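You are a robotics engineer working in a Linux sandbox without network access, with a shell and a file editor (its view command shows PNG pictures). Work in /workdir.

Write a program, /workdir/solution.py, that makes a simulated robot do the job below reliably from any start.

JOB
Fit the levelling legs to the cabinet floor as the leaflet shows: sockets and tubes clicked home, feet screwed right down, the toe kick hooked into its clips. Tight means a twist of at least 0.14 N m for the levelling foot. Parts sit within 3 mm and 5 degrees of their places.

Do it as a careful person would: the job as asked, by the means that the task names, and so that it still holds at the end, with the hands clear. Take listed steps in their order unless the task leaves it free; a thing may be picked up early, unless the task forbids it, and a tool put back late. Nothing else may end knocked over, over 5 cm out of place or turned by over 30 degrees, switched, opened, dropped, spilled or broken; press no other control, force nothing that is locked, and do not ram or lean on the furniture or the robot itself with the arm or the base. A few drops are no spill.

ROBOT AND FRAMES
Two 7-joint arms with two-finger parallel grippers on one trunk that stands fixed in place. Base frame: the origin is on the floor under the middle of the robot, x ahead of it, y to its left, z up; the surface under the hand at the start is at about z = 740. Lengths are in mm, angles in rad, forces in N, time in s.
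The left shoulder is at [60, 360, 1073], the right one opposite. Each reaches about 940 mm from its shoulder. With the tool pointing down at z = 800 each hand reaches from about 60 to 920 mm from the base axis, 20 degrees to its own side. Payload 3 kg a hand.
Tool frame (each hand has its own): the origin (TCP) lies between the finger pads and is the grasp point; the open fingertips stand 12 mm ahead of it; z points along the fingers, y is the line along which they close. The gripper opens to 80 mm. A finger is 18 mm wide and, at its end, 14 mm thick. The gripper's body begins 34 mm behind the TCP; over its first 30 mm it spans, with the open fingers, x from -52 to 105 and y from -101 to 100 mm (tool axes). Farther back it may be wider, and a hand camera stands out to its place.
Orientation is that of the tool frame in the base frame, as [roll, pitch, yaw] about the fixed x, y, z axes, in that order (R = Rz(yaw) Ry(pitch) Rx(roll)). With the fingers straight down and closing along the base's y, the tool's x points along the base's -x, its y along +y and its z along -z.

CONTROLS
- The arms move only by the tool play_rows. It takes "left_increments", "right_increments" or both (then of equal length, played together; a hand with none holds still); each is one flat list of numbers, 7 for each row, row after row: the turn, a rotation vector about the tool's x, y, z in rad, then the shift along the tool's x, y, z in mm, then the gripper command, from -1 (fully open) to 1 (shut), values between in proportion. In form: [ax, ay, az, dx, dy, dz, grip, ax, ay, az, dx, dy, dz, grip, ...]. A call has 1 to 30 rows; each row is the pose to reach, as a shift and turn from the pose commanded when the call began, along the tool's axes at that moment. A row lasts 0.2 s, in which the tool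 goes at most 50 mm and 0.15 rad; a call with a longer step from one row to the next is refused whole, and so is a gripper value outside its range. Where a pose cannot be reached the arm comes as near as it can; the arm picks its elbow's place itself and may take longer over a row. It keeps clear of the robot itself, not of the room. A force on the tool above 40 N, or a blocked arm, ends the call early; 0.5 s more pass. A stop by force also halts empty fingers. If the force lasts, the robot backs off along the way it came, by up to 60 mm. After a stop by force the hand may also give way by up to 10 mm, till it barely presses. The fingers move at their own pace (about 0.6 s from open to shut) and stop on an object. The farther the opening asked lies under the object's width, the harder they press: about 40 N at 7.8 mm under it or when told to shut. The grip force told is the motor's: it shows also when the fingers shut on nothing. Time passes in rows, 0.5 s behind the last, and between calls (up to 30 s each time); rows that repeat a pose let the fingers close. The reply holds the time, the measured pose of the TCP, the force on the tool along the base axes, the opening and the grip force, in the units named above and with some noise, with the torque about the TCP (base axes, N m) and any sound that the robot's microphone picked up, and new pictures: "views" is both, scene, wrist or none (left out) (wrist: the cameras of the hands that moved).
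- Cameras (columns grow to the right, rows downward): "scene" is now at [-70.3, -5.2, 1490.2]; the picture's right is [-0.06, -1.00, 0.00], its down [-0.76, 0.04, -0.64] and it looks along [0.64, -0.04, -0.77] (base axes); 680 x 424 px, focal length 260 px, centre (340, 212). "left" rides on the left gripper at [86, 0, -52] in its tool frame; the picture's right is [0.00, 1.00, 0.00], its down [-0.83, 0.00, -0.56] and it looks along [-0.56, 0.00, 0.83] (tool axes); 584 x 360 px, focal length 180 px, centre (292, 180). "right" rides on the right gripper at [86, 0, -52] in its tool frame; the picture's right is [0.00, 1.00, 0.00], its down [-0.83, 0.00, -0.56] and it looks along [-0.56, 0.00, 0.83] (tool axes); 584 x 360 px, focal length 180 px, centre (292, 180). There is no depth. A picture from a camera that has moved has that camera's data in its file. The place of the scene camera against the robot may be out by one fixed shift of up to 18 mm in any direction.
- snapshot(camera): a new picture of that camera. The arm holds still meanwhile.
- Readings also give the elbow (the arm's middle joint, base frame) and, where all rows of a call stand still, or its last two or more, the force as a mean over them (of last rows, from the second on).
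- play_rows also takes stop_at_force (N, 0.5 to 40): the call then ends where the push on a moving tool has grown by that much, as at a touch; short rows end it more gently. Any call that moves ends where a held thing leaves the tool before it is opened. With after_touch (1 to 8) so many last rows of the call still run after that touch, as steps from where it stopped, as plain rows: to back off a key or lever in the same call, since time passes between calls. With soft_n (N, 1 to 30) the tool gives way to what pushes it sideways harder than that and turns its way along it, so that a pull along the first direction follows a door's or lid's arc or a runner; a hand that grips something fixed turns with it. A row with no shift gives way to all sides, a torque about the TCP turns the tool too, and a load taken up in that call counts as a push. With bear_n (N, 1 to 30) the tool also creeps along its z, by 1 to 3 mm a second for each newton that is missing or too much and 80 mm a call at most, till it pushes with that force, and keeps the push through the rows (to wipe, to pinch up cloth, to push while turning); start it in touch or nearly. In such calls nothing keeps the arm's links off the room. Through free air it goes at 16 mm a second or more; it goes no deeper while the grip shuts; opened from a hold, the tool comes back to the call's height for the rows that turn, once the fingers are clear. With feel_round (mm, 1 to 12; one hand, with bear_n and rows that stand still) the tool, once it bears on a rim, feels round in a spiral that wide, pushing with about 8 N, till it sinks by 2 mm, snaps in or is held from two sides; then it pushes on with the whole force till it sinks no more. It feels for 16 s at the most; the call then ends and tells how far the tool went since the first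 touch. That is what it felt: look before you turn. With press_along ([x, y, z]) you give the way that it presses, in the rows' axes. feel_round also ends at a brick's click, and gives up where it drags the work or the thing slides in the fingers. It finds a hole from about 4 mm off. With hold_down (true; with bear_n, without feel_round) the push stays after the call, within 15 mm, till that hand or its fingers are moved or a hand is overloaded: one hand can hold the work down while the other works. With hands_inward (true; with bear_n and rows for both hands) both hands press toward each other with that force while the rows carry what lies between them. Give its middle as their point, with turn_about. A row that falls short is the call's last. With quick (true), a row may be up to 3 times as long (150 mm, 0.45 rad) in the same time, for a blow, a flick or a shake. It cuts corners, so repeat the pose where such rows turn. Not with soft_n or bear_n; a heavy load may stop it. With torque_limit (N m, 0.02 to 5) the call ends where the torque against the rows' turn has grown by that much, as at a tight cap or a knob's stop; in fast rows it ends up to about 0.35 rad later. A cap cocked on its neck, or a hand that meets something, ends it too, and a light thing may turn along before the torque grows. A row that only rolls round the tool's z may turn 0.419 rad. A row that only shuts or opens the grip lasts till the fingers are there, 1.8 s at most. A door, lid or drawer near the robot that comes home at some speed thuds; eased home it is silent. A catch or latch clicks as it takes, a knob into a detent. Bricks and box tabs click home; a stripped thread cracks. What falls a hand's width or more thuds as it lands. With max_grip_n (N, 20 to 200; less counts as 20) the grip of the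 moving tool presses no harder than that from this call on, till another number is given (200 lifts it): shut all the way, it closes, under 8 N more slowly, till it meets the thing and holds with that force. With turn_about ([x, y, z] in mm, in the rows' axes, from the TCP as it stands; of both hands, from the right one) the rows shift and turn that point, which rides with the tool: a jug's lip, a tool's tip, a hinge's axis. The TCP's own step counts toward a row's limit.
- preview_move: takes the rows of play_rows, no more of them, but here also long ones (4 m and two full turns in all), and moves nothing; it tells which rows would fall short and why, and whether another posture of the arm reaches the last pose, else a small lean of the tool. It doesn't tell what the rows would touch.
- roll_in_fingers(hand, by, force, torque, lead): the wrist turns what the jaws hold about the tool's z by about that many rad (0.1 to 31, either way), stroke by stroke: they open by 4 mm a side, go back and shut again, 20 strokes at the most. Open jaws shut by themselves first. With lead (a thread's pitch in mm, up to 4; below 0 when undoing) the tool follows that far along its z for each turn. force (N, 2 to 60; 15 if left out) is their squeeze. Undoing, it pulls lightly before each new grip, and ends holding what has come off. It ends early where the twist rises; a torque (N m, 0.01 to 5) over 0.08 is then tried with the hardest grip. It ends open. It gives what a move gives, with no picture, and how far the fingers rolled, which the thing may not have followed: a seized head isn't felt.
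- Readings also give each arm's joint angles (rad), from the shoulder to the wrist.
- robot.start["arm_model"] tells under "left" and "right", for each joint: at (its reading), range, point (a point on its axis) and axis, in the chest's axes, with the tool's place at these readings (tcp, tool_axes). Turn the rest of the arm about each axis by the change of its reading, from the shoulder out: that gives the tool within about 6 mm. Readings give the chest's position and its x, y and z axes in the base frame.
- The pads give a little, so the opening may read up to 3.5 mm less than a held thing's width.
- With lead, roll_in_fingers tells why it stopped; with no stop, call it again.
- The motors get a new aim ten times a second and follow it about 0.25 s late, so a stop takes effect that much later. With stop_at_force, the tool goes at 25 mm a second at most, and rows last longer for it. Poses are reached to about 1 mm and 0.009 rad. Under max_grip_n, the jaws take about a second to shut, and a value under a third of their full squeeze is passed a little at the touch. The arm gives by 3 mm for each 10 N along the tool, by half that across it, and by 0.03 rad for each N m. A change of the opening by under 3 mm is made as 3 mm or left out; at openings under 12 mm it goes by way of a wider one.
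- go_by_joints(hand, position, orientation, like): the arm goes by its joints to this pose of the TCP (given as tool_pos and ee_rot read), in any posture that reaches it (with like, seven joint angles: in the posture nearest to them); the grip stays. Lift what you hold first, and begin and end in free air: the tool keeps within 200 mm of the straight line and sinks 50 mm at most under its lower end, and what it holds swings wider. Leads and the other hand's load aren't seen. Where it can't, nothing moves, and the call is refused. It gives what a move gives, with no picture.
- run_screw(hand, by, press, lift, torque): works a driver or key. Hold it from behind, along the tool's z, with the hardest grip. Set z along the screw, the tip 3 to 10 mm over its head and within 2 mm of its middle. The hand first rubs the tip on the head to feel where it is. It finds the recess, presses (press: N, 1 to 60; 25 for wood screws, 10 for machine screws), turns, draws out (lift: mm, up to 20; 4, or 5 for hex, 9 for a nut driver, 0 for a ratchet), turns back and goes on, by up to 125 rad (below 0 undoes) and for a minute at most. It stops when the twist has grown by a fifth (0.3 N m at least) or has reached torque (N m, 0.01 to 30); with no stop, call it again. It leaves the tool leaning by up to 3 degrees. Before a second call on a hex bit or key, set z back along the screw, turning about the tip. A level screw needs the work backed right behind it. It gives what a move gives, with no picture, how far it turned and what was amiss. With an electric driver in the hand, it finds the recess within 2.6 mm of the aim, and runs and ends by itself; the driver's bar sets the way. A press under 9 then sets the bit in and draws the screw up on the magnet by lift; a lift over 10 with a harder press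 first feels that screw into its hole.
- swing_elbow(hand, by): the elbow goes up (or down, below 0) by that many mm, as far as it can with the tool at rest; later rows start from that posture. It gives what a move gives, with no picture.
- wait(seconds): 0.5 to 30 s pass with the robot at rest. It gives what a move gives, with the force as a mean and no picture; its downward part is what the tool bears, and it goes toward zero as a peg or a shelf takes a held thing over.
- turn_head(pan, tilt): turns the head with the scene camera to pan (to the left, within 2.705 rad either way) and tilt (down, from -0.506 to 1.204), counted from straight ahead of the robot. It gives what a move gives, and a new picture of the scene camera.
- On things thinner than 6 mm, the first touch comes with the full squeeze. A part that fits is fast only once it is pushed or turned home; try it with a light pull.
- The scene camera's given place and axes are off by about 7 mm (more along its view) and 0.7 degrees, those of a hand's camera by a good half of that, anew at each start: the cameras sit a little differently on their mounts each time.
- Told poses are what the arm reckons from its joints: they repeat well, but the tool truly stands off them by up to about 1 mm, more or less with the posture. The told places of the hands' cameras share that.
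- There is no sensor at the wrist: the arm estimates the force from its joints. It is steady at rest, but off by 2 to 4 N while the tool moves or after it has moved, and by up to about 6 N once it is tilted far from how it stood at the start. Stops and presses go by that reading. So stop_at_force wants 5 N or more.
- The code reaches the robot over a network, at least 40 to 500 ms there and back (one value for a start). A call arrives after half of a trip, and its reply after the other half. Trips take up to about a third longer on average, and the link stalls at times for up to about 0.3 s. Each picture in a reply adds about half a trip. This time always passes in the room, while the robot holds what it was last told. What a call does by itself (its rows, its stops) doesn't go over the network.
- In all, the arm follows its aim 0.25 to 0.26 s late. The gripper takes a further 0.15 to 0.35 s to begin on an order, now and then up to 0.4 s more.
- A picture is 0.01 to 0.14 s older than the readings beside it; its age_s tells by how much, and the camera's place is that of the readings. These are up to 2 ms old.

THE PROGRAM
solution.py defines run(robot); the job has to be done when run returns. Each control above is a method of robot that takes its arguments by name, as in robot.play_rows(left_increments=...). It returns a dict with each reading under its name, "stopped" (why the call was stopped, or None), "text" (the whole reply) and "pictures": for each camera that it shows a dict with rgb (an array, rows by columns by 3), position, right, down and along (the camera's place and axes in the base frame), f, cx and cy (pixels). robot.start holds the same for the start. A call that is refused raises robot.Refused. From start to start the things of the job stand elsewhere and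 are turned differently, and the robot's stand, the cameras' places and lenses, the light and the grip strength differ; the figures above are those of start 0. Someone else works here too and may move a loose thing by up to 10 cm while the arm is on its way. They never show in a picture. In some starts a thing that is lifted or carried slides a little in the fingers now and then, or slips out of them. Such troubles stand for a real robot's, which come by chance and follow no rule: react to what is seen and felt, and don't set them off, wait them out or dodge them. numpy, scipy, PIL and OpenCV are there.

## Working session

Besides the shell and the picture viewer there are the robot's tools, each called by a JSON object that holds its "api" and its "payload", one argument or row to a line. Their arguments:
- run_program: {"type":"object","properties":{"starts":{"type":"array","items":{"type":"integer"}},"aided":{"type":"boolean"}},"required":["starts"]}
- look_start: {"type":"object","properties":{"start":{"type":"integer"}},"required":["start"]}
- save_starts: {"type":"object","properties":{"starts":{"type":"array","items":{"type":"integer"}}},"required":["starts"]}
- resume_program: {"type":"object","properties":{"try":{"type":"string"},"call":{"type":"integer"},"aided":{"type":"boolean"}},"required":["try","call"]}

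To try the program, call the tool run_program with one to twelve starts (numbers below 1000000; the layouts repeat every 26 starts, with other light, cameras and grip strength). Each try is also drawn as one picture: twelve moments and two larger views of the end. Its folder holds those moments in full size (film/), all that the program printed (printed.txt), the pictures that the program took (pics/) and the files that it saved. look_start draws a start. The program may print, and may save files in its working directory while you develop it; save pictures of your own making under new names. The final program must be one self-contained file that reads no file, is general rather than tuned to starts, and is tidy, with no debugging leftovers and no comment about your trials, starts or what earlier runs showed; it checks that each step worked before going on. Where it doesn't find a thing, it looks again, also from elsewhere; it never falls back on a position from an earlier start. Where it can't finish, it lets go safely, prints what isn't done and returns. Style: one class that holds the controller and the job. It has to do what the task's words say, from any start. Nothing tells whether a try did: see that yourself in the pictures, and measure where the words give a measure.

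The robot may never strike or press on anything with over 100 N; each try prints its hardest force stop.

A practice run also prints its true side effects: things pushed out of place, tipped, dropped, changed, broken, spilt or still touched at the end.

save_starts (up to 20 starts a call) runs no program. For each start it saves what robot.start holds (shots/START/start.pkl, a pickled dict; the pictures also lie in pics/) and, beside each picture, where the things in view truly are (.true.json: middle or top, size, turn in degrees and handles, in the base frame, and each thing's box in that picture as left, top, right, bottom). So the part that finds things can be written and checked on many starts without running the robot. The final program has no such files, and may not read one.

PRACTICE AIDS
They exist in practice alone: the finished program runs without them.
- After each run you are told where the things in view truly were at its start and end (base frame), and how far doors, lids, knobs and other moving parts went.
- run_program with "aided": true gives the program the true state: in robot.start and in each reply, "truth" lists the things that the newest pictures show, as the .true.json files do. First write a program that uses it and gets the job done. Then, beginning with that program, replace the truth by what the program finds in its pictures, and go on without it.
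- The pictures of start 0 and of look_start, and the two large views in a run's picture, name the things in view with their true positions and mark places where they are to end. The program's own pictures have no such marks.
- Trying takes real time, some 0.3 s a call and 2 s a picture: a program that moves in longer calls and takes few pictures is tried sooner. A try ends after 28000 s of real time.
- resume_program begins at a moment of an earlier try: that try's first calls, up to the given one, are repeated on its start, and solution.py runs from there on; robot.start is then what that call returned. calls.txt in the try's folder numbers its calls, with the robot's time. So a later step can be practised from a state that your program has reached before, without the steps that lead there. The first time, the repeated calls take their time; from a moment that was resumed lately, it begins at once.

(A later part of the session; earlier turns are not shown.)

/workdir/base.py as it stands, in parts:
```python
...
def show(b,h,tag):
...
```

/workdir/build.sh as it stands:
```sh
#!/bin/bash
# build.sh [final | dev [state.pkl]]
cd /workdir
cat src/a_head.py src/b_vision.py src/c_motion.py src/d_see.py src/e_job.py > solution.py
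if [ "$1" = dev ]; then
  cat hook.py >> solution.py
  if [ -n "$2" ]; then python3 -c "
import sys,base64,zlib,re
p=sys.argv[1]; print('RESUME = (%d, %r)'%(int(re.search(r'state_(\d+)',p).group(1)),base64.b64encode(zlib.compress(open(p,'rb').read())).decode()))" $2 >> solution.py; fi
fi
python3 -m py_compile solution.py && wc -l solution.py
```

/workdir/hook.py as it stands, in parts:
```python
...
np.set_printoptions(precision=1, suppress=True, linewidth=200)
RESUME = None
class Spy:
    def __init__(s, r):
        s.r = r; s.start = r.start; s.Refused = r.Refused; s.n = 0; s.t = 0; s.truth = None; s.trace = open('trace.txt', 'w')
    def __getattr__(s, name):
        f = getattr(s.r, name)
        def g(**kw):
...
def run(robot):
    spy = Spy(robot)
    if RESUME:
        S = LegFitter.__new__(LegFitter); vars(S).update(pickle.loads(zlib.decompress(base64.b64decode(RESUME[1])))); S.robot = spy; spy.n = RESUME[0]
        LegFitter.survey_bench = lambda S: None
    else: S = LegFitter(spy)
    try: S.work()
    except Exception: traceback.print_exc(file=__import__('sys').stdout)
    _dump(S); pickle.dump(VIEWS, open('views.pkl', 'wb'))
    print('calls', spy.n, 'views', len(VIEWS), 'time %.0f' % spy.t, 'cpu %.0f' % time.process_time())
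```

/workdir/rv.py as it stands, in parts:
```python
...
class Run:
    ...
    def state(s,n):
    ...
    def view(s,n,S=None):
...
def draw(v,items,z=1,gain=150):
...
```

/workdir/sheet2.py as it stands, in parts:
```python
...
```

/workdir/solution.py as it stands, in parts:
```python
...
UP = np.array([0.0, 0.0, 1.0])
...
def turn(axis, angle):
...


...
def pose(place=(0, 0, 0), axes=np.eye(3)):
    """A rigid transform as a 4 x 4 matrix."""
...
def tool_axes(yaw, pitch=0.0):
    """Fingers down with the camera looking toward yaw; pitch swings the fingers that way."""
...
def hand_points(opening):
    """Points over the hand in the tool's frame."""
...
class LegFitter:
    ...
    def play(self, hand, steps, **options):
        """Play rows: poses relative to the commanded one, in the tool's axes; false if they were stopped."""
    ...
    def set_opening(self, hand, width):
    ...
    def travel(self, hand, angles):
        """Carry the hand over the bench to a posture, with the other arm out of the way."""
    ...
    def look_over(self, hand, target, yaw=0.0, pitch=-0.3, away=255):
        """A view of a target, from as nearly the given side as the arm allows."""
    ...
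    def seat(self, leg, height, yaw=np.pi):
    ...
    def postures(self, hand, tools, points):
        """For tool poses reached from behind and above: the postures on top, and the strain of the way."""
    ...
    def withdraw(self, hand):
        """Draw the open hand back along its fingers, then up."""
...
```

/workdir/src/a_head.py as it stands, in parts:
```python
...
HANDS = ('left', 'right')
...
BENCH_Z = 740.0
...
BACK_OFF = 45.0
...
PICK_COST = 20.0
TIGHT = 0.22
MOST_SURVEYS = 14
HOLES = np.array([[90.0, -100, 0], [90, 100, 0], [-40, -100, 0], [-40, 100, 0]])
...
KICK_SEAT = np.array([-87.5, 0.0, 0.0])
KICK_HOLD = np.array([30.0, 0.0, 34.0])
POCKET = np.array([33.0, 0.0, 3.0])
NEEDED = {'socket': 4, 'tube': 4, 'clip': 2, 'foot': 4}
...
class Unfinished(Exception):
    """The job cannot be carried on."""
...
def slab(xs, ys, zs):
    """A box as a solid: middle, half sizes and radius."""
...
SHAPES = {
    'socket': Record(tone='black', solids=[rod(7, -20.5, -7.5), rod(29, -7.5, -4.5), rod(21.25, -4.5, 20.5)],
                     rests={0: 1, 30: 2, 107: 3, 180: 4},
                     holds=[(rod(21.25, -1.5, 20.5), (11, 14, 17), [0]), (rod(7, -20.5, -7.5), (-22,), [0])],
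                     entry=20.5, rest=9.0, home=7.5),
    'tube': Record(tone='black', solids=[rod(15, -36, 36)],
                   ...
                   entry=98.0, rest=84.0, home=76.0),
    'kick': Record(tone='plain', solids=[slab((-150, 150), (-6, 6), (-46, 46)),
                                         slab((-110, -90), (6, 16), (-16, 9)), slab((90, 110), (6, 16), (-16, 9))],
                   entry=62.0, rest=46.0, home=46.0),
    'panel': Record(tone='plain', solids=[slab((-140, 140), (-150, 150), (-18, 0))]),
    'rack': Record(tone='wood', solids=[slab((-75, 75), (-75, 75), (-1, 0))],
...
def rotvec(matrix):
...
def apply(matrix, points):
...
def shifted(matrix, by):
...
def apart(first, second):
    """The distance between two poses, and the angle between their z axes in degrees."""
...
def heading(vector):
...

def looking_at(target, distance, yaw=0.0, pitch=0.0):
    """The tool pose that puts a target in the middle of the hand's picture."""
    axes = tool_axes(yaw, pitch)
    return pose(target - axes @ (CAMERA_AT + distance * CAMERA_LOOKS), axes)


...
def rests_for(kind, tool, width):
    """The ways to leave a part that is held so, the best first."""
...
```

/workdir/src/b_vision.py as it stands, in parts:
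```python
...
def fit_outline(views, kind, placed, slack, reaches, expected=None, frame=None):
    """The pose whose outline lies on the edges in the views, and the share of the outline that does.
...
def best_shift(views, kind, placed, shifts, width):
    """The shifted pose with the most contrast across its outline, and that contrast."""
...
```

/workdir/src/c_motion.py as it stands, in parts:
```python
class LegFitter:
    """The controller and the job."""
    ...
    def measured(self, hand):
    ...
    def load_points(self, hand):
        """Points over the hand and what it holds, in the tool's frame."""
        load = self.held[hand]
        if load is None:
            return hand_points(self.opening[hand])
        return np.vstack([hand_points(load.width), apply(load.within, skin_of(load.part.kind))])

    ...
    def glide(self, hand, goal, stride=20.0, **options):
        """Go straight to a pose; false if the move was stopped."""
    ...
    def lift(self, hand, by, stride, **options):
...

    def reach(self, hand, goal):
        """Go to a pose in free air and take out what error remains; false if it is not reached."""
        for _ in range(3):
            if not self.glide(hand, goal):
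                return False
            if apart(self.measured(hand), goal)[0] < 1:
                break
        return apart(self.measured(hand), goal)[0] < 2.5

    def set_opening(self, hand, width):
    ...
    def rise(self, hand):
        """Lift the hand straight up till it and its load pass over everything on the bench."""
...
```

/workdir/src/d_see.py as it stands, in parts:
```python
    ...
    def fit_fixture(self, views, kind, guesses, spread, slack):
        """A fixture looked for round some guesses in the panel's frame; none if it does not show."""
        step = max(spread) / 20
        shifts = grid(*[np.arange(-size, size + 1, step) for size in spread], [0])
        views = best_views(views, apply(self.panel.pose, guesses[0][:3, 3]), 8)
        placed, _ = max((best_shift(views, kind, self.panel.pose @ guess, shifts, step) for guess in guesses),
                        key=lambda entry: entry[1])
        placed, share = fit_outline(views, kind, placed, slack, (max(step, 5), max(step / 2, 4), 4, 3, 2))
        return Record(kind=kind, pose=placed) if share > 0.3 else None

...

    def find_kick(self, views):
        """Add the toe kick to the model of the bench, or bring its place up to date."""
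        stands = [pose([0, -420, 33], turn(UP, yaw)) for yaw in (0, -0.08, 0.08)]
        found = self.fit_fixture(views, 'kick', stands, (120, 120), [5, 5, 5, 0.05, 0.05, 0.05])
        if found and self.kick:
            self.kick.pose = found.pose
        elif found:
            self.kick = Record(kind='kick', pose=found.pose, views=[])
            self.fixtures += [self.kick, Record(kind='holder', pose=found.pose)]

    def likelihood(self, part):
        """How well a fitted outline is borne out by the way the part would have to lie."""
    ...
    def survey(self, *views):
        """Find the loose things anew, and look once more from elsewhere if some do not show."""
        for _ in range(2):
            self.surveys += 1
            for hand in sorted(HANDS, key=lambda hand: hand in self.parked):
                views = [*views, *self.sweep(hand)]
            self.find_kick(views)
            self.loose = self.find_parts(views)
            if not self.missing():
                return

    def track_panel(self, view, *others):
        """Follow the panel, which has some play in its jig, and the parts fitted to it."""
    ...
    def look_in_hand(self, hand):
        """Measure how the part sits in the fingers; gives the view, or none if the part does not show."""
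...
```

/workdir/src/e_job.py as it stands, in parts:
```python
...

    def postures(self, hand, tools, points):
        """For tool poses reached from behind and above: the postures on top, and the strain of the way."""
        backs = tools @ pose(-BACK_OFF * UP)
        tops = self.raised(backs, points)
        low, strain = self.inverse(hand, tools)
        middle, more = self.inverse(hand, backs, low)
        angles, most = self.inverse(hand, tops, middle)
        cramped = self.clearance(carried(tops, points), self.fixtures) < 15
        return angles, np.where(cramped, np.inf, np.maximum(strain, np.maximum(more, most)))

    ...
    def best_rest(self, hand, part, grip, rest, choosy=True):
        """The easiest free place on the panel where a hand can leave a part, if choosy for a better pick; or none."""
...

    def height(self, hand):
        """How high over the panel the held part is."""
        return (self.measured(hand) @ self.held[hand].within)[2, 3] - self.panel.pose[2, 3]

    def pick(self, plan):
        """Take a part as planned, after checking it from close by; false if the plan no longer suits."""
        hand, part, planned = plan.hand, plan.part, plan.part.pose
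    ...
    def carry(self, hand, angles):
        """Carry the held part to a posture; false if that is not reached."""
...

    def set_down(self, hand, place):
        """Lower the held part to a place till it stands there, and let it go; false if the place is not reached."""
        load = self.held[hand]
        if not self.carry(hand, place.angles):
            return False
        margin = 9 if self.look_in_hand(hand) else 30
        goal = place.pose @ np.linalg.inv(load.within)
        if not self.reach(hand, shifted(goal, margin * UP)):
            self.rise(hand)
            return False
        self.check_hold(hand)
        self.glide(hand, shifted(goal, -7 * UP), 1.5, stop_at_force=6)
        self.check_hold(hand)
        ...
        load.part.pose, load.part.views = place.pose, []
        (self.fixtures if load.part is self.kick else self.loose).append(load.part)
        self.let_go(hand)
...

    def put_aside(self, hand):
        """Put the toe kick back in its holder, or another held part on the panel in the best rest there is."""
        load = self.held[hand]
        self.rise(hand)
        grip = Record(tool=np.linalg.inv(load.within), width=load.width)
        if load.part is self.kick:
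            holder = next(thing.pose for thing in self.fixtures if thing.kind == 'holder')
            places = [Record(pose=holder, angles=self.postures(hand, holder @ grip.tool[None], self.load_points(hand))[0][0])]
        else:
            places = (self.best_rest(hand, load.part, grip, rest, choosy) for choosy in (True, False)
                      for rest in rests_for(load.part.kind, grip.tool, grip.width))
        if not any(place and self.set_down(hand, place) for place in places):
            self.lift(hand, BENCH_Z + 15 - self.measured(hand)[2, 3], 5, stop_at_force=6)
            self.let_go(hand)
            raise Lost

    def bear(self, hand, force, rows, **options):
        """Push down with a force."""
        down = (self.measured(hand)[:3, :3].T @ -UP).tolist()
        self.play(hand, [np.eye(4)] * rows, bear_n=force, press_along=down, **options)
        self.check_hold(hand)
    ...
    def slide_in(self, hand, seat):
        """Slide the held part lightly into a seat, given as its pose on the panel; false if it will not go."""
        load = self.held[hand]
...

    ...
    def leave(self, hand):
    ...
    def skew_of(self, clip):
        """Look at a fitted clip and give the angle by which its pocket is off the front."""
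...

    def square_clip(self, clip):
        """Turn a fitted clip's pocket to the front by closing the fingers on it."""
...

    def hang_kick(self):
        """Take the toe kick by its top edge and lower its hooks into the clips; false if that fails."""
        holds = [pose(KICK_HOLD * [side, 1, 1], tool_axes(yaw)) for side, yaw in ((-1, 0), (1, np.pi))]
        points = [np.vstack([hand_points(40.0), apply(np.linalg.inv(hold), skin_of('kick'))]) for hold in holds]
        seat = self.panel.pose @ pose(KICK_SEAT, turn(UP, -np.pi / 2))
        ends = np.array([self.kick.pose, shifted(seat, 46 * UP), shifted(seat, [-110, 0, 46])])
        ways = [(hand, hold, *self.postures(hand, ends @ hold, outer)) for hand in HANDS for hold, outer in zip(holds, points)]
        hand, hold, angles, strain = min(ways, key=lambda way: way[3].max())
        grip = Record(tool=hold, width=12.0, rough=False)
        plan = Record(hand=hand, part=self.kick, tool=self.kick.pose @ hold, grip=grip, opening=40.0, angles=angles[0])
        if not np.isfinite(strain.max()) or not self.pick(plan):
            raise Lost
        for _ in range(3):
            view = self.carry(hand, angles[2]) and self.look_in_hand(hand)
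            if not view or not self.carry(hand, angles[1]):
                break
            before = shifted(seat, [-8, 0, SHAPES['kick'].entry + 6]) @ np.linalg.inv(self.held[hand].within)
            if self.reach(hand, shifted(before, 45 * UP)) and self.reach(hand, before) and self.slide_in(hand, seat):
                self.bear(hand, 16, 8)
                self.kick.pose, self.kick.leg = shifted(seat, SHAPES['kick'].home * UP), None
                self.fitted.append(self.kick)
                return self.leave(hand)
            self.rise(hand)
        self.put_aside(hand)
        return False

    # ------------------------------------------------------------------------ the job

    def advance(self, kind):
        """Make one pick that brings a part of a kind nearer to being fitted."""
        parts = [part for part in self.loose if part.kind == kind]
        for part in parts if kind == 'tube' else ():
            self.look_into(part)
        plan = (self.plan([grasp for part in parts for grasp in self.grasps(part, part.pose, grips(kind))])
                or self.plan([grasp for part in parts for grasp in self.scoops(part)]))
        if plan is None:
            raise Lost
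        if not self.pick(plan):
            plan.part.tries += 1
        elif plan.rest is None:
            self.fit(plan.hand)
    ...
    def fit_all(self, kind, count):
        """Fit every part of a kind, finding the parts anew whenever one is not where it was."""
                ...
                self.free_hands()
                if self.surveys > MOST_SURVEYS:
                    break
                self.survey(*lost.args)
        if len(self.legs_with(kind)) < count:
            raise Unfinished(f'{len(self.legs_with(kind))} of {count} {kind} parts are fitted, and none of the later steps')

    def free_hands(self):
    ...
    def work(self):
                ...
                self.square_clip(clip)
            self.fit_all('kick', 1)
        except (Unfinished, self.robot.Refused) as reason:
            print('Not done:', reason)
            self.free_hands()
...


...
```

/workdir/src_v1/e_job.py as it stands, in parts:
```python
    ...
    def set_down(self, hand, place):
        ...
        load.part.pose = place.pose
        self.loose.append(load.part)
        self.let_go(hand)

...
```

View /workdir/tmp/o.png

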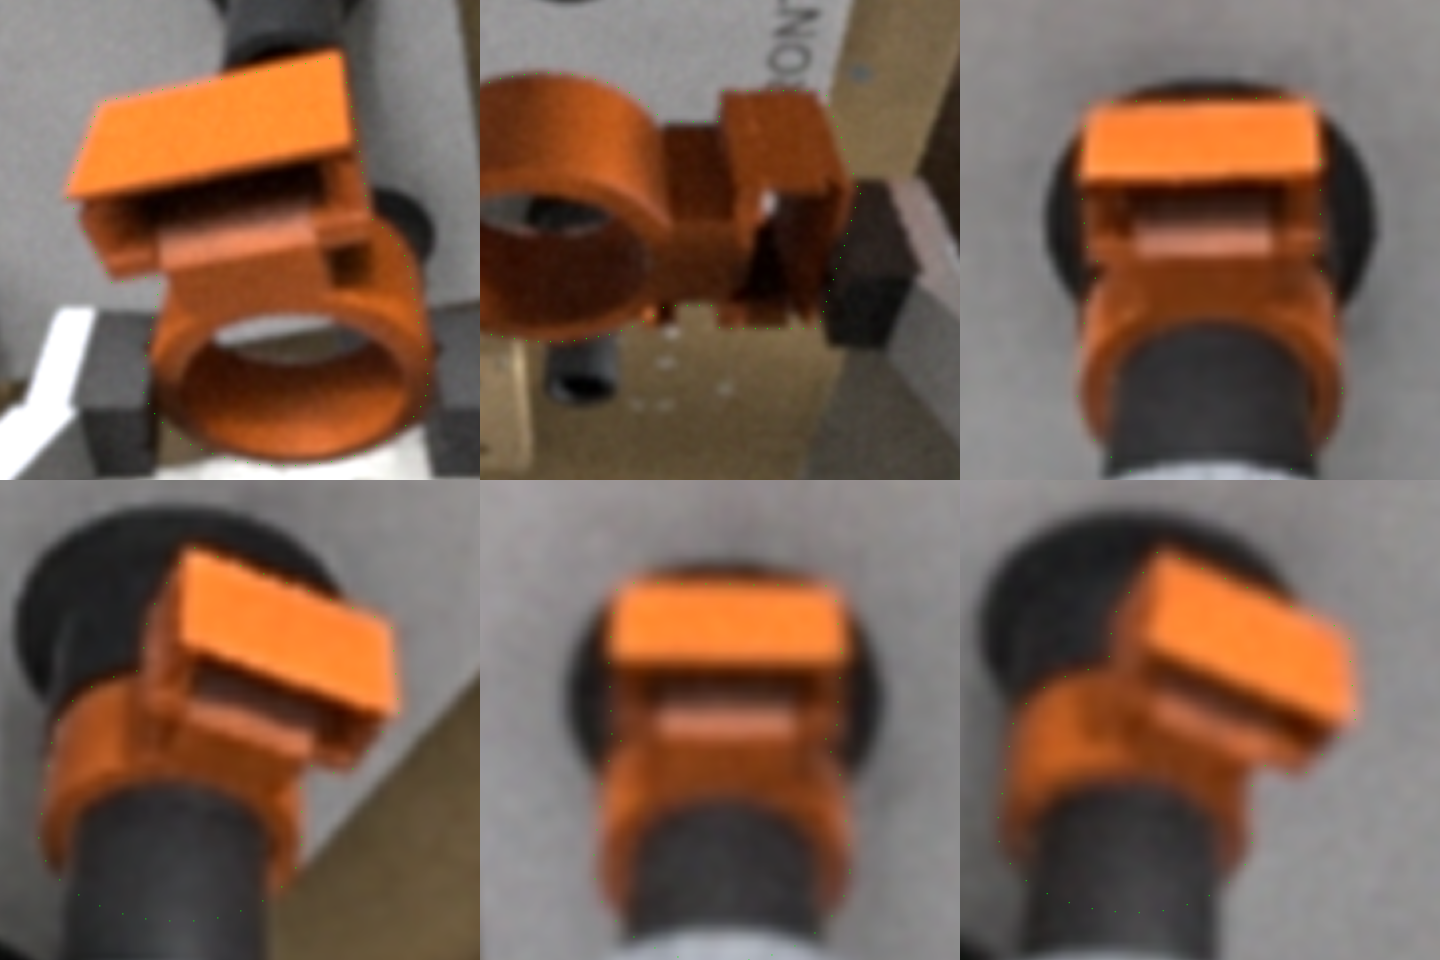

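```bash
cd /workdir && cp -r src src_v2 && python3 - <<'E'
import re
def sub(path, old, new, count=1):
    s=open(path).read()
    assert s.count(old)>=1, (path, old)
    assert count!=1 or s.count(old)==1, (path, old, s.count(old))
    open(path,'w').write(s.replace(old,new))
sub('src/a_head.py',"""    'kick': Record(tone='plain', solids=[slab((-150, 150), (-6, 6), (-46, 46)),
                                         slab((-110, -90), (6, 16), (-16, 9)), slab((90, 110), (6, 16), (-16, 9))],
""","""    'kick': Record(tone='plain', solids=[slab((-150, 150), (-6, 6), (-46, 46)),
                                         *[slab((x - 12, x + 12), (6, 16), (1, 9)) for x in (-100, 100)],
                                         *[slab((x - 10, x + 10), (13, 16), (-16, 1)) for x in (-100, 100)]],
""")
sub('src/c_motion.py','''    def reach(self, hand, goal):
        """Go to a pose in free air and take out what error remains; false if it is not reached."""
        for _ in range(3):
            if not self.glide(hand, goal):
                return False
            if apart(self.measured(hand), goal)[0] < 1:
                break
        return apart(self.measured(hand), goal)[0] < 2.5
''','''    def reach(self, hand, goal):
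        """Go warily to a pose in free air and take out what error remains; false if it is not reached."""
        for _ in range(3):
            free = self.glide(hand, goal, 10, stop_at_force=12)
            miss = apart(self.measured(hand), goal)[0]
            if not free or not 1 < miss < 4:
                break
        return free and miss < 2.5
''')
E
cat >> hook.py <<'E'
E
python3 - <<'E'
s=open('/workdir/hook.py').read()
s=s.replace("RESUME = None\n","RESUME = None\n_LOG = open('log.txt', 'w'); _print = print\ndef print(*a, **k):\n    k.setdefault('file', _LOG); k['flush'] = True; _print(*a, **k)\n    if a and str(a[0]).startswith(('Not done', 'calls')): _print(*a)\n")
s=s.replace("traceback.print_exc(file=__import__('sys').stdout)","traceback.print_exc(file=_LOG); _print(traceback.format_exc()[-400:])")
open('/workdir/hook.py','w').write(s)
E
cat > tmp/extra.py <<'E'
def _work(S):
    for hand in ('right',):
        for yaw,pitch,away,y in ((0,0,255,0),(0,0.3,255,0),(0,-0.3,255,0),(0,0,200,-110),(0,0,200,90),(0,0.3,200,-110),(1.2,0,200,-120),(-1.2,0,200,100)):
            S.look_over(hand, apply(S.panel.pose,[-87,y,50]),yaw,pitch,away)
LegFitter.work=_work
E
./build.sh dev runs/013_start25/state_0611.pkl && cat tmp/extra.py >> solution.py
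```

```text
1615 solution.py
```

{"api": "resume_program", "payload": {
  "try": "013_start25",
  "call": 611,
  "aided": true
}}

```text
start 25: the program ran to its end; ended at 1613 s after 17 calls; force stops 0; side effects: none; picture: runs/014_start25/film.png
truly, at the start (base frame, mm): toe kick clip middle [556.0, -154.0, 749.0], turned -77.0 degrees; toe kick clip middle [475.0, -178.0, 749.0], turned -12.0 degrees; toe kick board middle [615.0, -380.0, 791.0], turned 0.0 degrees; leg socket middle [642.0, 441.0, 761.0], turned -150.0 degrees; leg tube middle [441.0, 254.0, 755.0], turned -156.0 degrees; levelling foot middle [586.0, -265.0, 757.0], turned -85.0 degrees; leg socket middle [641.0, 296.0, 766.0], turned -90.0 degrees; leg tube middle [475.0, 387.0, 755.0], turned -55.0 degrees; levelling foot middle [753.0, -494.0, 760.0], turned 127.0 degrees; leg socket middle [739.0, 450.0, 760.0], turned -169.0 degrees; leg tube middle [558.0, 252.0, 755.0], turned -21.0 degrees; levelling foot middle [741.0, -154.0, 762.0], turned 179.0 degrees; leg socket middle [729.0, 296.0, 766.0], turned -90.0 degrees; leg tube middle [573.0, 334.0, 755.0], turned 64.0 degrees; levelling foot middle [781.0, -269.0, 757.0], turned 66.0 degrees; cabinet floor panel middle [610.0, 40.0, 749.0], turned -90.0 degrees
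truly, at the end (base frame, mm): toe kick clip middle [559.0, -59.0, 795.0], turned -91.0 degrees; toe kick clip middle [561.0, 141.0, 795.0], turned -90.0 degrees; toe kick board middle [528.0, 42.0, 804.0], turned -90.0 degrees; leg socket middle [571.0, 140.0, 766.0], turned -56.0 degrees; leg tube middle [569.0, -60.0, 800.0], turned -95.0 degrees; levelling foot middle [701.0, 139.0, 834.0], turned 109.0 degrees; leg socket middle [701.0, 139.0, 766.0], turned 45.0 degrees; leg tube middle [571.0, 140.0, 800.0], turned 147.0 degrees; levelling foot middle [571.0, 140.0, 834.0], turned 91.0 degrees; leg socket middle [699.0, -61.0, 766.0], turned -35.0 degrees; leg tube middle [699.0, -61.0, 800.0], turned 119.0 degrees; levelling foot middle [699.0, -61.0, 834.0], turned 108.0 degrees; leg socket middle [569.0, -60.0, 766.0], turned 0.0 degrees; leg tube middle [701.0, 139.0, 800.0], turned 76.0 degrees; levelling foot middle [569.0, -60.0, 834.0], turned -148.0 degrees; cabinet floor panel middle [610.0, 40.0, 749.0], turned -91.0 degrees
calls 628 views 8 time 1612 cpu 1
```

```bash
cd /workdir && cat > tmp/c1.py <<'E'
exec(open('rv.py').read())
R=Run('runs/014_start25'); S=R.state(9999)
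ims=[]
V=[R.view(n) for n in sorted(R.V)]
for v in V:
    p,sh=fit_outline([v],'kick',S.kick.pose,[1,1,1,.01,.01,.01],(5,4,3,2))
    d=np.linalg.inv(S.kick.pose)@p; print(d[:3,3],np.degrees(rotvec(d[:3,:3])),round(sh,2))
    ims.append(draw(v,[('kick',p)],1,120))
p,sh=fit_outline(V,'kick',S.kick.pose,[1,1,1,.01,.01,.01],(5,4,3,2));d=np.linalg.inv(S.kick.pose)@p; print(d[:3,3],np.degrees(rotvec(d[:3,:3])),round(sh,2))
cv2.imwrite('tmp/o.png',np.vstack([np.hstack(ims[i:i+2]) for i in (0,2,4,6)])[...,::-1])
E
python3 tmp/c1.py
```

```text
[-1.    0.05  1.12] [-0.39  0.19  0.51] 0.41
[-0.95  0.23  0.76] [-0.23  0.06  0.45] 0.43
[-0.35  0.56  0.92] [-0.7   0.22  0.32] 0.47
[-0.94  0.35  0.26] [-0.23 -0.22  0.24] 0.47
[-1.34  0.04  1.81] [-0.38 -0.15  0.52] 0.46
[-0.94  0.3   0.09] [-0.19 -0.22  0.25] 0.46
[-0.42  0.66  0.51] [-0.24 -0.32  0.04] 0.29
[-0.97  1.16  0.03] [-0.01 -0.18 -0.32] 0.3
[-1.55  0.54  0.1 ] [-0.82 -0.2   0.2 ] 0.41
```

View /workdir/tmp/o.png

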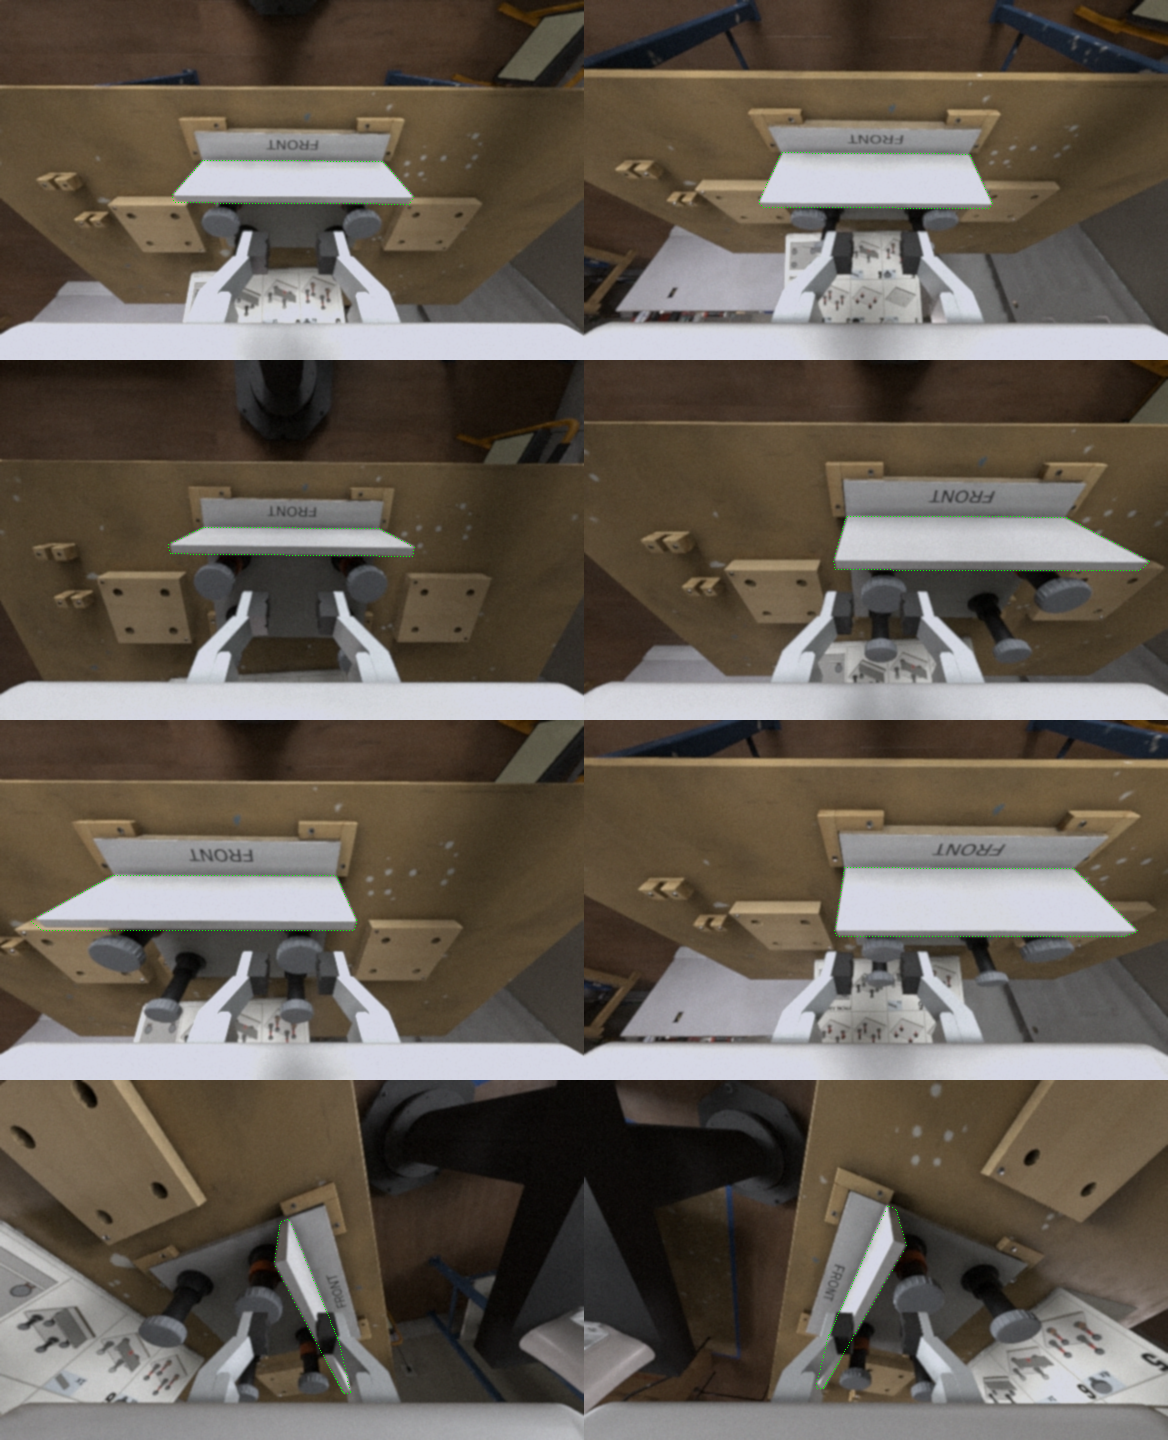

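```bash
cd /workdir && cat > tmp/extra.py <<'E'
def _work(S):
    for hand,leg,sign in (('right',0,1),('left',1,-1)):
        tool=pose(S.seat(leg,89)[:3,3],tool_axes(0))
        a,st=S.postures(hand,tool[None],hand_points(80.0))
        S.travel(hand,a[0]); S.set_opening(hand,70); S.reach(hand,tool); S.set_opening(hand,0)
        S.play(hand,[np.eye(4)]*4); t0=S.state[hand+'_torque'][2]; m0=S.measured(hand)
        for k in range(34):
            d=0.006 if k<10 else 0.03 if k<20 else 0.1
            S.play(hand,[pose(axes=turn(UP,sign*d))]*4)
            print(hand,k,'turn %.3f'%rotvec((np.linalg.inv(m0)@S.measured(hand))[:3,:3])[2],'tz %.3f'%(S.state[hand+'_torque'][2]-t0),[l for l in S.state['text'].split('\n') if 'heard' in l or 'stopped' in l])
        S.set_opening(hand,70); S.withdraw(hand)
LegFitter.work=_work
E
./build.sh dev runs/013_start25/state_0611.pkl && cat tmp/extra.py >> solution.py
```

```text
1615 solution.py
```

{"api": "resume_program", "payload": {
  "try": "013_start25",
  "call": 611,
  "aided": true
}}

```text
start 25: the program ran to its end; ended at 1742 s after 86 calls; force stops 0; side effects: none; picture: runs/015_start25/film.png
truly, at the start (base frame, mm): toe kick clip middle [556.0, -154.0, 749.0], turned -77.0 degrees; toe kick clip middle [475.0, -178.0, 749.0], turned -12.0 degrees; toe kick board middle [615.0, -380.0, 791.0], turned 0.0 degrees; leg socket middle [642.0, 441.0, 761.0], turned -150.0 degrees; leg tube middle [441.0, 254.0, 755.0], turned -156.0 degrees; levelling foot middle [586.0, -265.0, 757.0], turned -85.0 degrees; leg socket middle [641.0, 296.0, 766.0], turned -90.0 degrees; leg tube middle [475.0, 387.0, 755.0], turned -55.0 degrees; levelling foot middle [753.0, -494.0, 760.0], turned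 127.0 degrees; leg socket middle [739.0, 450.0, 760.0], turned -169.0 degrees; leg tube middle [558.0, 252.0, 755.0], turned -21.0 degrees; levelling foot middle [741.0, -154.0, 762.0], turned 179.0 degrees; leg socket middle [729.0, 296.0, 766.0], turned -90.0 degrees; leg tube middle [573.0, 334.0, 755.0], turned 64.0 degrees; levelling foot middle [781.0, -269.0, 757.0], turned 66.0 degrees; cabinet floor panel middle [610.0, 40.0, 749.0], turned -90.0 degrees
truly, at the end (base frame, mm): toe kick board middle [528.0, 42.0, 804.0], turned -90.0 degrees; leg socket middle [571.0, 140.0, 766.0], turned -56.0 degrees; leg tube middle [569.0, -60.0, 800.0], turned -95.0 degrees; levelling foot middle [701.0, 139.0, 835.0], turned -151.0 degrees; leg socket middle [701.0, 139.0, 766.0], turned 45.0 degrees; leg tube middle [571.0, 140.0, 800.0], turned 147.0 degrees; levelling foot middle [571.0, 140.0, 834.0], turned 91.0 degrees; leg socket middle [699.0, -61.0, 766.0], turned -35.0 degrees; leg tube middle [699.0, -61.0, 800.0], turned 119.0 degrees; levelling foot middle [699.0, -61.0, 834.0], turned 102.0 degrees; leg tube middle [701.0, 139.0, 800.0], turned 76.0 degrees; levelling foot middle [569.0, -60.0, 834.0], turned -148.0 degrees; cabinet floor panel middle [610.0, 40.0, 749.0], turned -91.0 degrees; cabinet leg leaflet middle [973.0, -33.0, 873.0], turned -85.0 degrees
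calls 697 views 0 time 1742 cpu 1
```

```bash
cd /workdir && d=$(ls -d runs/* | tail -1); awk '{printf "%s %s %s %s | ", $2,$4,$6,($7=="[]"?"":$7 $8 $9)} NR%6==0{print ""}' $d/log.txt
```

```text
0 0.005 0.150  | 1 0.007 0.230  | 2 0.007 0.230  | 3 0.017 0.220  | 4 0.027 0.220  | 5 0.027 0.210  | 
6 0.038 0.190  | 7 0.038 0.180  | 8 0.048 0.230  | 9 0.048 0.230  | 10 0.081 0.220  | 11 0.113 0.220  | 
12 0.124 0.820  | 13 0.154 0.840  | 14 0.186 0.820  | 15 0.218 0.820  | 16 0.246 0.730  | 17 0.281 0.690  | 
18 0.314 0.500  | 19 0.342 0.450  | 20 0.427 0.830  | 21 0.530 0.760  | 22 0.635 0.630  | 23 0.745 0.410  | 
24 0.827 1.040  | 25 0.936 0.740  | 26 1.038 0.560  | 27 1.145 0.330  | 28 1.228 0.850  | 29 1.332 0.690  | 
30 1.441 0.540  | 31 1.541 0.280  | 32 1.625 0.810  | 33 1.735 0.560  | 0 -0.000 0.000  | 1 -0.005 -0.180  | 
2 -0.006 -0.260  | 3 -0.019 -0.180  | 4 -0.022 -0.250  | 5 -0.022 -0.240  | 6 -0.032 -0.220  | 7 -0.045 -0.250  | 
8 -0.045 -0.250  | 9 -0.048 -0.260  | 10 -0.085 -0.250  | 11 -0.116 -0.200  | 12 -0.141 -0.260  | 13 -0.174 -0.320  | 
14 -0.207 -0.260  | 15 -0.235 -0.250  | 16 -0.268 -0.090  | 17 -0.293 -0.140  | 18 -0.330 -0.100  | 19 -0.355 -0.100  | 
20 -0.458 -0.240  | 21 -0.554 -0.150  | 22 -0.657 -0.170  | 23 -0.762 -0.190  | 24 -0.856 -0.240  | 25 -0.961 -0.180  | 
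26 -1.055 -0.100  | 27 -1.158 -0.100  | 28 -1.258 -0.110  | 29 -1.355 -0.180  | 30 -1.462 -0.150  | 31 -1.558 -0.080  | 
32 -1.662 -0.100  | 33 -1.759 -0.020  | 697 0 1742 cpu1 | 
```

```bash
cd /workdir && cat > ed.py <<'E'
def sub(path, old, new):
    path='/workdir/src/'+{'a':'a_head','b':'b_vision','c':'c_motion','d':'d_see','e':'e_job'}[path]+'.py'
    s=open(path).read()
    assert s.count(old)==1, (path, old, s.count(old))
    open(path,'w').write(s.replace(old,new))
def method(path, name, new):
    """replace a method or function by name"""
    import re
    path='/workdir/src/'+{'a':'a_head','b':'b_vision','c':'c_motion','d':'d_see','e':'e_job'}[path]+'.py'
    s=open(path).read()
    m=re.search(r'^( *)def %s\(.*?\n(?=\n\1(?:def |@|# -)|\n\n\S|\Z)'%name, s, re.S|re.M)
    assert m, name
    open(path,'w').write(s[:m.start()]+new.lstrip('\n')+s[m.end():])
E
python3 - <<'E'
import sys; sys.path.insert(0,'/workdir')
from ed import *
sub('a','TIGHT = 0.22','TIGHT = 0.5')
sub('a','MOST_SURVEYS = 14','MOST_SURVEYS = 24')
method('e','height','''
    def height(self, hand):
        """How high over the foot of its seat the held part is."""
        load = self.held[hand]
        return (self.measured(hand) @ load.within)[2, 3] - load.seat[2, 3]
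''')
sub('e','''        load = self.held[hand]
        shape = SHAPES[load.part.kind]
        above =''','''        load = self.held[hand]
        load.seat, shape = seat, SHAPES[load.part.kind]
        above =''')
sub('e','into a seat, given as its pose on the panel; false','into a seat, given as a pose at its foot; false')
sub('e',"(self.fixtures if load.part is self.kick else self.loose).append(load.part)","self.loose.append(load.part)")
method('e','put_aside','''
    def put_aside(self, hand):
        """Put the toe kick back in its holder, or another held part on the panel in the best rest there is."""
        load = self.held[hand]
        self.rise(hand)
        grip = Record(tool=np.linalg.inv(load.within), width=load.width)
        if load.part is self.kick:
            holder = next(thing.pose for thing in self.fixtures if thing.kind == 'holder')
            if self.hover(hand, holder):
                self.look_in_hand(hand)
                self.slide_in(hand, shifted(holder, -SHAPES['kick'].home * UP))
        else:
            places = (self.best_rest(hand, load.part, grip, rest, choosy) for choosy in (True, False)
                      for rest in rests_for(load.part.kind, grip.tool, grip.width))
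            if any(place and self.set_down(hand, place) for place in places):
                return
        self.lift(hand, BENCH_Z + 15 - self.measured(hand)[2, 3], 5, stop_at_force=6)
        self.leave(hand)
        raise Lost
''')
sub('e','''    def set_down(self, hand, place):''','''    def hover(self, hand, placed):
        """Carry the held part to above a pose; false if that is not reached."""
        tool = placed @ np.linalg.inv(self.held[hand].within)
        angles, strain = self.postures(hand, tool[None], self.load_points(hand))
        return np.isfinite(strain[0]) and self.carry(hand, angles[0])

    def set_down(self, hand, place):''')
method('e','square_clip','''
    def nudge(self, tools, opening, width, by=0.0):
        """Close the fingers on a fitted part at the easiest of some tool poses, shift it and let go."""
        ways = [(hand, tool, *self.postures(hand, tool[None], hand_points(opening))) for hand in HANDS for tool in tools]
        hand, tool, angles, strain = min(ways, key=lambda way: way[3][0])
        if np.isfinite(strain[0]) and self.travel(hand, angles[0]):
            self.set_opening(hand, opening)
            if self.reach(hand, tool @ pose(-BACK_OFF * UP)) and self.reach(hand, tool):
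                self.set_opening(hand, width)
                self.glide(hand, shifted(self.measured(hand), by), 1, stop_at_force=15)
                self.set_opening(hand, opening)
            self.withdraw(hand)

    def square_clip(self, clip):
        """Turn a fitted clip's pocket to the front by closing the fingers on it."""
        for _ in range(3):
            if abs(self.skew_of(clip)) < 0.04:
                return
            front = self.seat(clip.leg, SHAPES['clip'].home)
            tool = pose(apply(front, POCKET), tool_axes(heading(-front[:3, 0]), np.radians(42))) @ pose(-5 * UP)
            self.nudge([tool], 80, 28)
''')
method('e','hang_kick','''
    def hang_kick(self):
        """Take the toe kick by its top edge and lower its hooks into the clips, or else put it back."""
        if self.kick is None:
            raise Lost
        ends = np.array([self.kick.pose, self.kick_seat(SHAPES['kick'].home)])
        ways = [(hand, hold, *self.postures(hand, ends @ hold, hand_points(40.0))) for hand in HANDS for hold in KICK_HOLDS]
        hand, hold, angles, strain = min(ways, key=lambda way: way[3].max())
        grip = Record(tool=hold, width=12.0, rough=False)
        plan = Record(hand=hand, part=self.kick, tool=self.kick.pose @ hold, grip=grip, opening=40.0, angles=angles[0])
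        if not np.isfinite(strain.max()) or not self.pick(plan):
            raise Lost
        for _ in range(3):
            if self.hover(hand, ends[0]):
                self.look_in_hand(hand)
            if self.hover(hand, ends[1]) and self.slide_in(hand, self.kick_seat(0)):
                self.bear(hand, 16, 8)
                self.kick.pose, self.kick.leg = ends[1], None
                self.fitted.append(self.kick)
                self.leave(hand)
                return
            self.rise(hand)
        self.put_aside(hand)

    def centre_kick(self):
        """Check how the toe kick hangs, and slide it along till it is flush with the panel's sides."""
        for attempt in range(4):
            target = self.kick_seat(70)[:3, 3]
            view = self.look_over('right', target, 0, 0.1 * attempt) or self.look_over('left', target, 0, 0.1 * attempt)
            if view is None:
                continue
            self.track_panel(view)
            home = self.kick_seat(SHAPES['kick'].home)
            placed = best_shift([view], 'kick', home, np.outer(np.arange(-12, 13), home[:3, 0]), 2)[0]
            placed, share = fit_outline([view], 'kick', placed, [3, 1, 1, 0.01, 0.01, 0.01], (5, 4, 3, 2))
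            along, *across = (np.linalg.inv(home) @ placed)[:3, 3]
            if share > 0.25 and abs(along) < 1.5 and np.linalg.norm(across) < 3:
                return
            if share > 0.25:
                self.nudge(shifted(home, along * home[:3, 0]) @ KICK_HOLDS, 40, 0, -along * home[:3, 0])
        raise Unfinished('the toe kick was not seen to sit right in its clips')
''')
sub('e','''    def postures(self, hand, tools, points):''','''    def kick_seat(self, height):
        return self.panel.pose @ pose(KICK_SEAT + height * UP, turn(UP, -np.pi / 2))

    def postures(self, hand, tools, points):''')
sub('a',"KICK_HOLD = np.array([30.0, 0.0, 34.0])\n","")
sub('a','''def looking_at(''','''KICK_HOLDS = np.array([pose([-30, 0, 34], tool_axes(0)), pose([30, 0, 34], tool_axes(np.pi))])


def looking_at(''')
sub('e','''                if self.surveys > MOST_SURVEYS:
                    break
                self.survey(*lost.args)
''','''                self.survey(*lost.args)
                if self.surveys > MOST_SURVEYS or all(thing.kind != kind for thing in self.loose + self.fixtures):
                    break
''')
sub('e','''            self.fit_all('kick', 1)
''','''            self.fit_all('kick', 1)
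            self.centre_kick()
''')
method('d','find_kick','''
    def find_kick(self, views):
        """Find the toe kick where it stands in its holder, which is a fixture from then on."""
        stands = [pose([0, -420, 33], turn(UP, yaw)) for yaw in (0, -0.08, 0.08)]
        self.fixtures = [thing for thing in self.fixtures if thing is not self.kick]
        self.kick = self.fit_fixture(views, 'kick', stands, (120, 120), [5, 5, 5, 0.05, 0.05, 0.05])
        if self.kick:
            self.fixtures.append(self.kick)
            if all(thing.kind != 'holder' for thing in self.fixtures):
                self.fixtures.append(Record(kind='holder', pose=self.kick.pose))
''')
sub('d',"return Record(kind=kind, pose=placed) if share > 0.3 else None","return Record(kind=kind, pose=placed, views=[]) if share > 0.3 else None")
sub('d','''and look once more from elsewhere if some do not show."""
        for _ in range(2):''','''and look again from elsewhere if some do not show."""
        for _ in range(3):''')
E
./build.sh dev runs/013_start25/state_0554.pkl; grep -n "^55[0-9] \|\[55" runs/013_start25/trace.txt | cut -c1-150 | head
```

```text
1651 solution.py
36:  [55 105s] confirm False socket t0 v0.0 err[ 19.7 -51.   -0.6] dt0
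228:  [248 508s] plan right tube at[558. 252. 754.] t89 lean29 gap5 cost30 -> rest t0 lean59 at[545.  40.]
241:262 538s go_by_joints r   -> [557.5, 139.8, 947.1] F[-0.2, 2.4, 1.5] w29.4 
245:266 546s play_rows r {'stop_at_force': 6} 12x[-14.5  -0.5   8.6   1. ] -> [550.2, 37.8, 821.9] F[0.3, 3.1, 0.5] w29.4 ["stopped in row 8 (right ha
246:267 548s play_rows r  5x[ 0.   0.   0.  -0.1] -> [550.2, 37.8, 821.9] F[0.4, 3.0, 0.1] w46.4 
365:381 786s play_rows r  2x[-0.4 -0.8 23.7 -0. ] -> [554.7, 296.7, 775.3] F[-1.1, -0.1, -0.8] w40.5 
366:382 787s play_rows r  1x[ 0.3  1.  -0.4 -0. ] -> [556.2, 295.8, 775.4] F[-1.4, -0.2, -0.2] w40.5 
432:444 917s go_by_joints r   -> [555.1, -152.9, 892.0] F[0.8, 0.9, 1.6] w54.7 
433:445 920s play_rows r  5x[ 0.  0.  0. -1.] -> [555.0, -152.8, 891.9] F[1.3, 0.9, 2.0] w79.8 
434:447 922s play_rows r  5x[ 0.  -0.2 87.4 -1. ] -> [555.5, -152.1, 804.6] F[-1.0, 1.2, -0.3] w79.8 
```

```bash
cd /workdir && cat > tmp/extra.py <<'E'
_w0=LegFitter.work; _h0=LegFitter.hang_kick; _s0=LegFitter.screw_down
def _hang(S):
    KICK_SEAT[1]=4
    try: _h0(S)
    finally: KICK_SEAT[1]=0
def _screw(S,hand):
    leg=S.held[hand].leg; r=_s0(S,hand)
    tool=pose(S.seat(leg,89)[:3,3],tool_axes(0)); S.look_over(hand,tool[:3,3]); print([t for t in S.robot.truth if 'foot' in t['name']])
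    a,st=S.postures(hand,tool[None],hand_points(80.0))
    S.travel(hand,a[0]); S.set_opening(hand,70); S.reach(hand,tool); S.set_opening(hand,0)
    S.play(hand,[np.eye(4)]*4); t0=S.state[hand+'_torque'][2]; m0=S.measured(hand)
    for k in range(8):
        S.play(hand,[pose(axes=turn(UP,0.01))]*4)
        print(hand,k,'turn %.3f'%rotvec((np.linalg.inv(m0)@S.measured(hand))[:3,:3])[2],'tz %.3f'%(S.state[hand+'_torque'][2]-t0))
    S.set_opening(hand,70); S.withdraw(hand);S.look_over(hand,tool[:3,3]); print([(t['centre'],t['yaw']) for t in S.robot.truth if 'foot' in t['name']])
    return r
LegFitter.hang_kick=_hang; LegFitter.screw_down=_screw
E
cat tmp/extra.py >> solution.py
```

```text
(no output)
```

{"api": "resume_program", "payload": {
  "try": "013_start25",
  "call": 554,
  "aided": true
}}

```text
start 25: the program ran to its end; ended at 1665 s after 96 calls; force stops 0; side effects: none; picture: runs/016_start25/film.png
truly, at the start (base frame, mm): toe kick clip middle [556.0, -154.0, 749.0], turned -77.0 degrees; toe kick clip middle [475.0, -178.0, 749.0], turned -12.0 degrees; toe kick board middle [615.0, -380.0, 791.0], turned 0.0 degrees; leg socket middle [642.0, 441.0, 761.0], turned -150.0 degrees; leg tube middle [441.0, 254.0, 755.0], turned -156.0 degrees; levelling foot middle [586.0, -265.0, 757.0], turned -85.0 degrees; leg socket middle [641.0, 296.0, 766.0], turned -90.0 degrees; leg tube middle [475.0, 387.0, 755.0], turned -55.0 degrees; levelling foot middle [753.0, -494.0, 760.0], turned 127.0 degrees; leg socket middle [739.0, 450.0, 760.0], turned -169.0 degrees; leg tube middle [558.0, 252.0, 755.0], turned -21.0 degrees; levelling foot middle [741.0, -154.0, 762.0], turned 179.0 degrees; leg socket middle [729.0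, 296.0, 766.0], turned -90.0 degrees; leg tube middle [573.0, 334.0, 755.0], turned 64.0 degrees; levelling foot middle [781.0, -269.0, 757.0], turned 66.0 degrees; cabinet floor panel middle [610.0, 40.0, 749.0], turned -90.0 degrees
truly, at the end (base frame, mm): toe kick clip middle [558.0, -58.0, 795.0], turned -95.0 degrees; toe kick clip middle [562.0, 141.0, 795.0], turned -92.0 degrees; toe kick board middle [528.0, 42.0, 804.0], turned -92.0 degrees; leg socket middle [571.0, 140.0, 766.0], turned -56.0 degrees; leg tube middle [569.0, -60.0, 800.0], turned -95.0 degrees; levelling foot middle [701.0, 139.0, 834.0], turned 109.0 degrees; leg socket middle [701.0, 139.0, 766.0], turned 45.0 degrees; leg tube middle [571.0, 140.0, 800.0], turned 147.0 degrees; levelling foot middle [571.0, 140.0, 834.0], turned 91.0 degrees; leg socket middle [699.0, -61.0, 766.0], turned -35.0 degrees; leg tube middle [699.0, -61.0, 800.0], turned 119.0 degrees; levelling foot middle [699.0, -61.0, 834.0], turned 108.0 degrees; leg socket middle [569.0, -60.0, 766.0], turned 0.0 degrees; leg tube middle [701.0, 139.0, 800.0], turned 76.0 degrees; levelling foot middle [569.0, -60.0, 834.0], turned -154.0 degrees
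calls 650 views 18 time 1665 cpu 6
```

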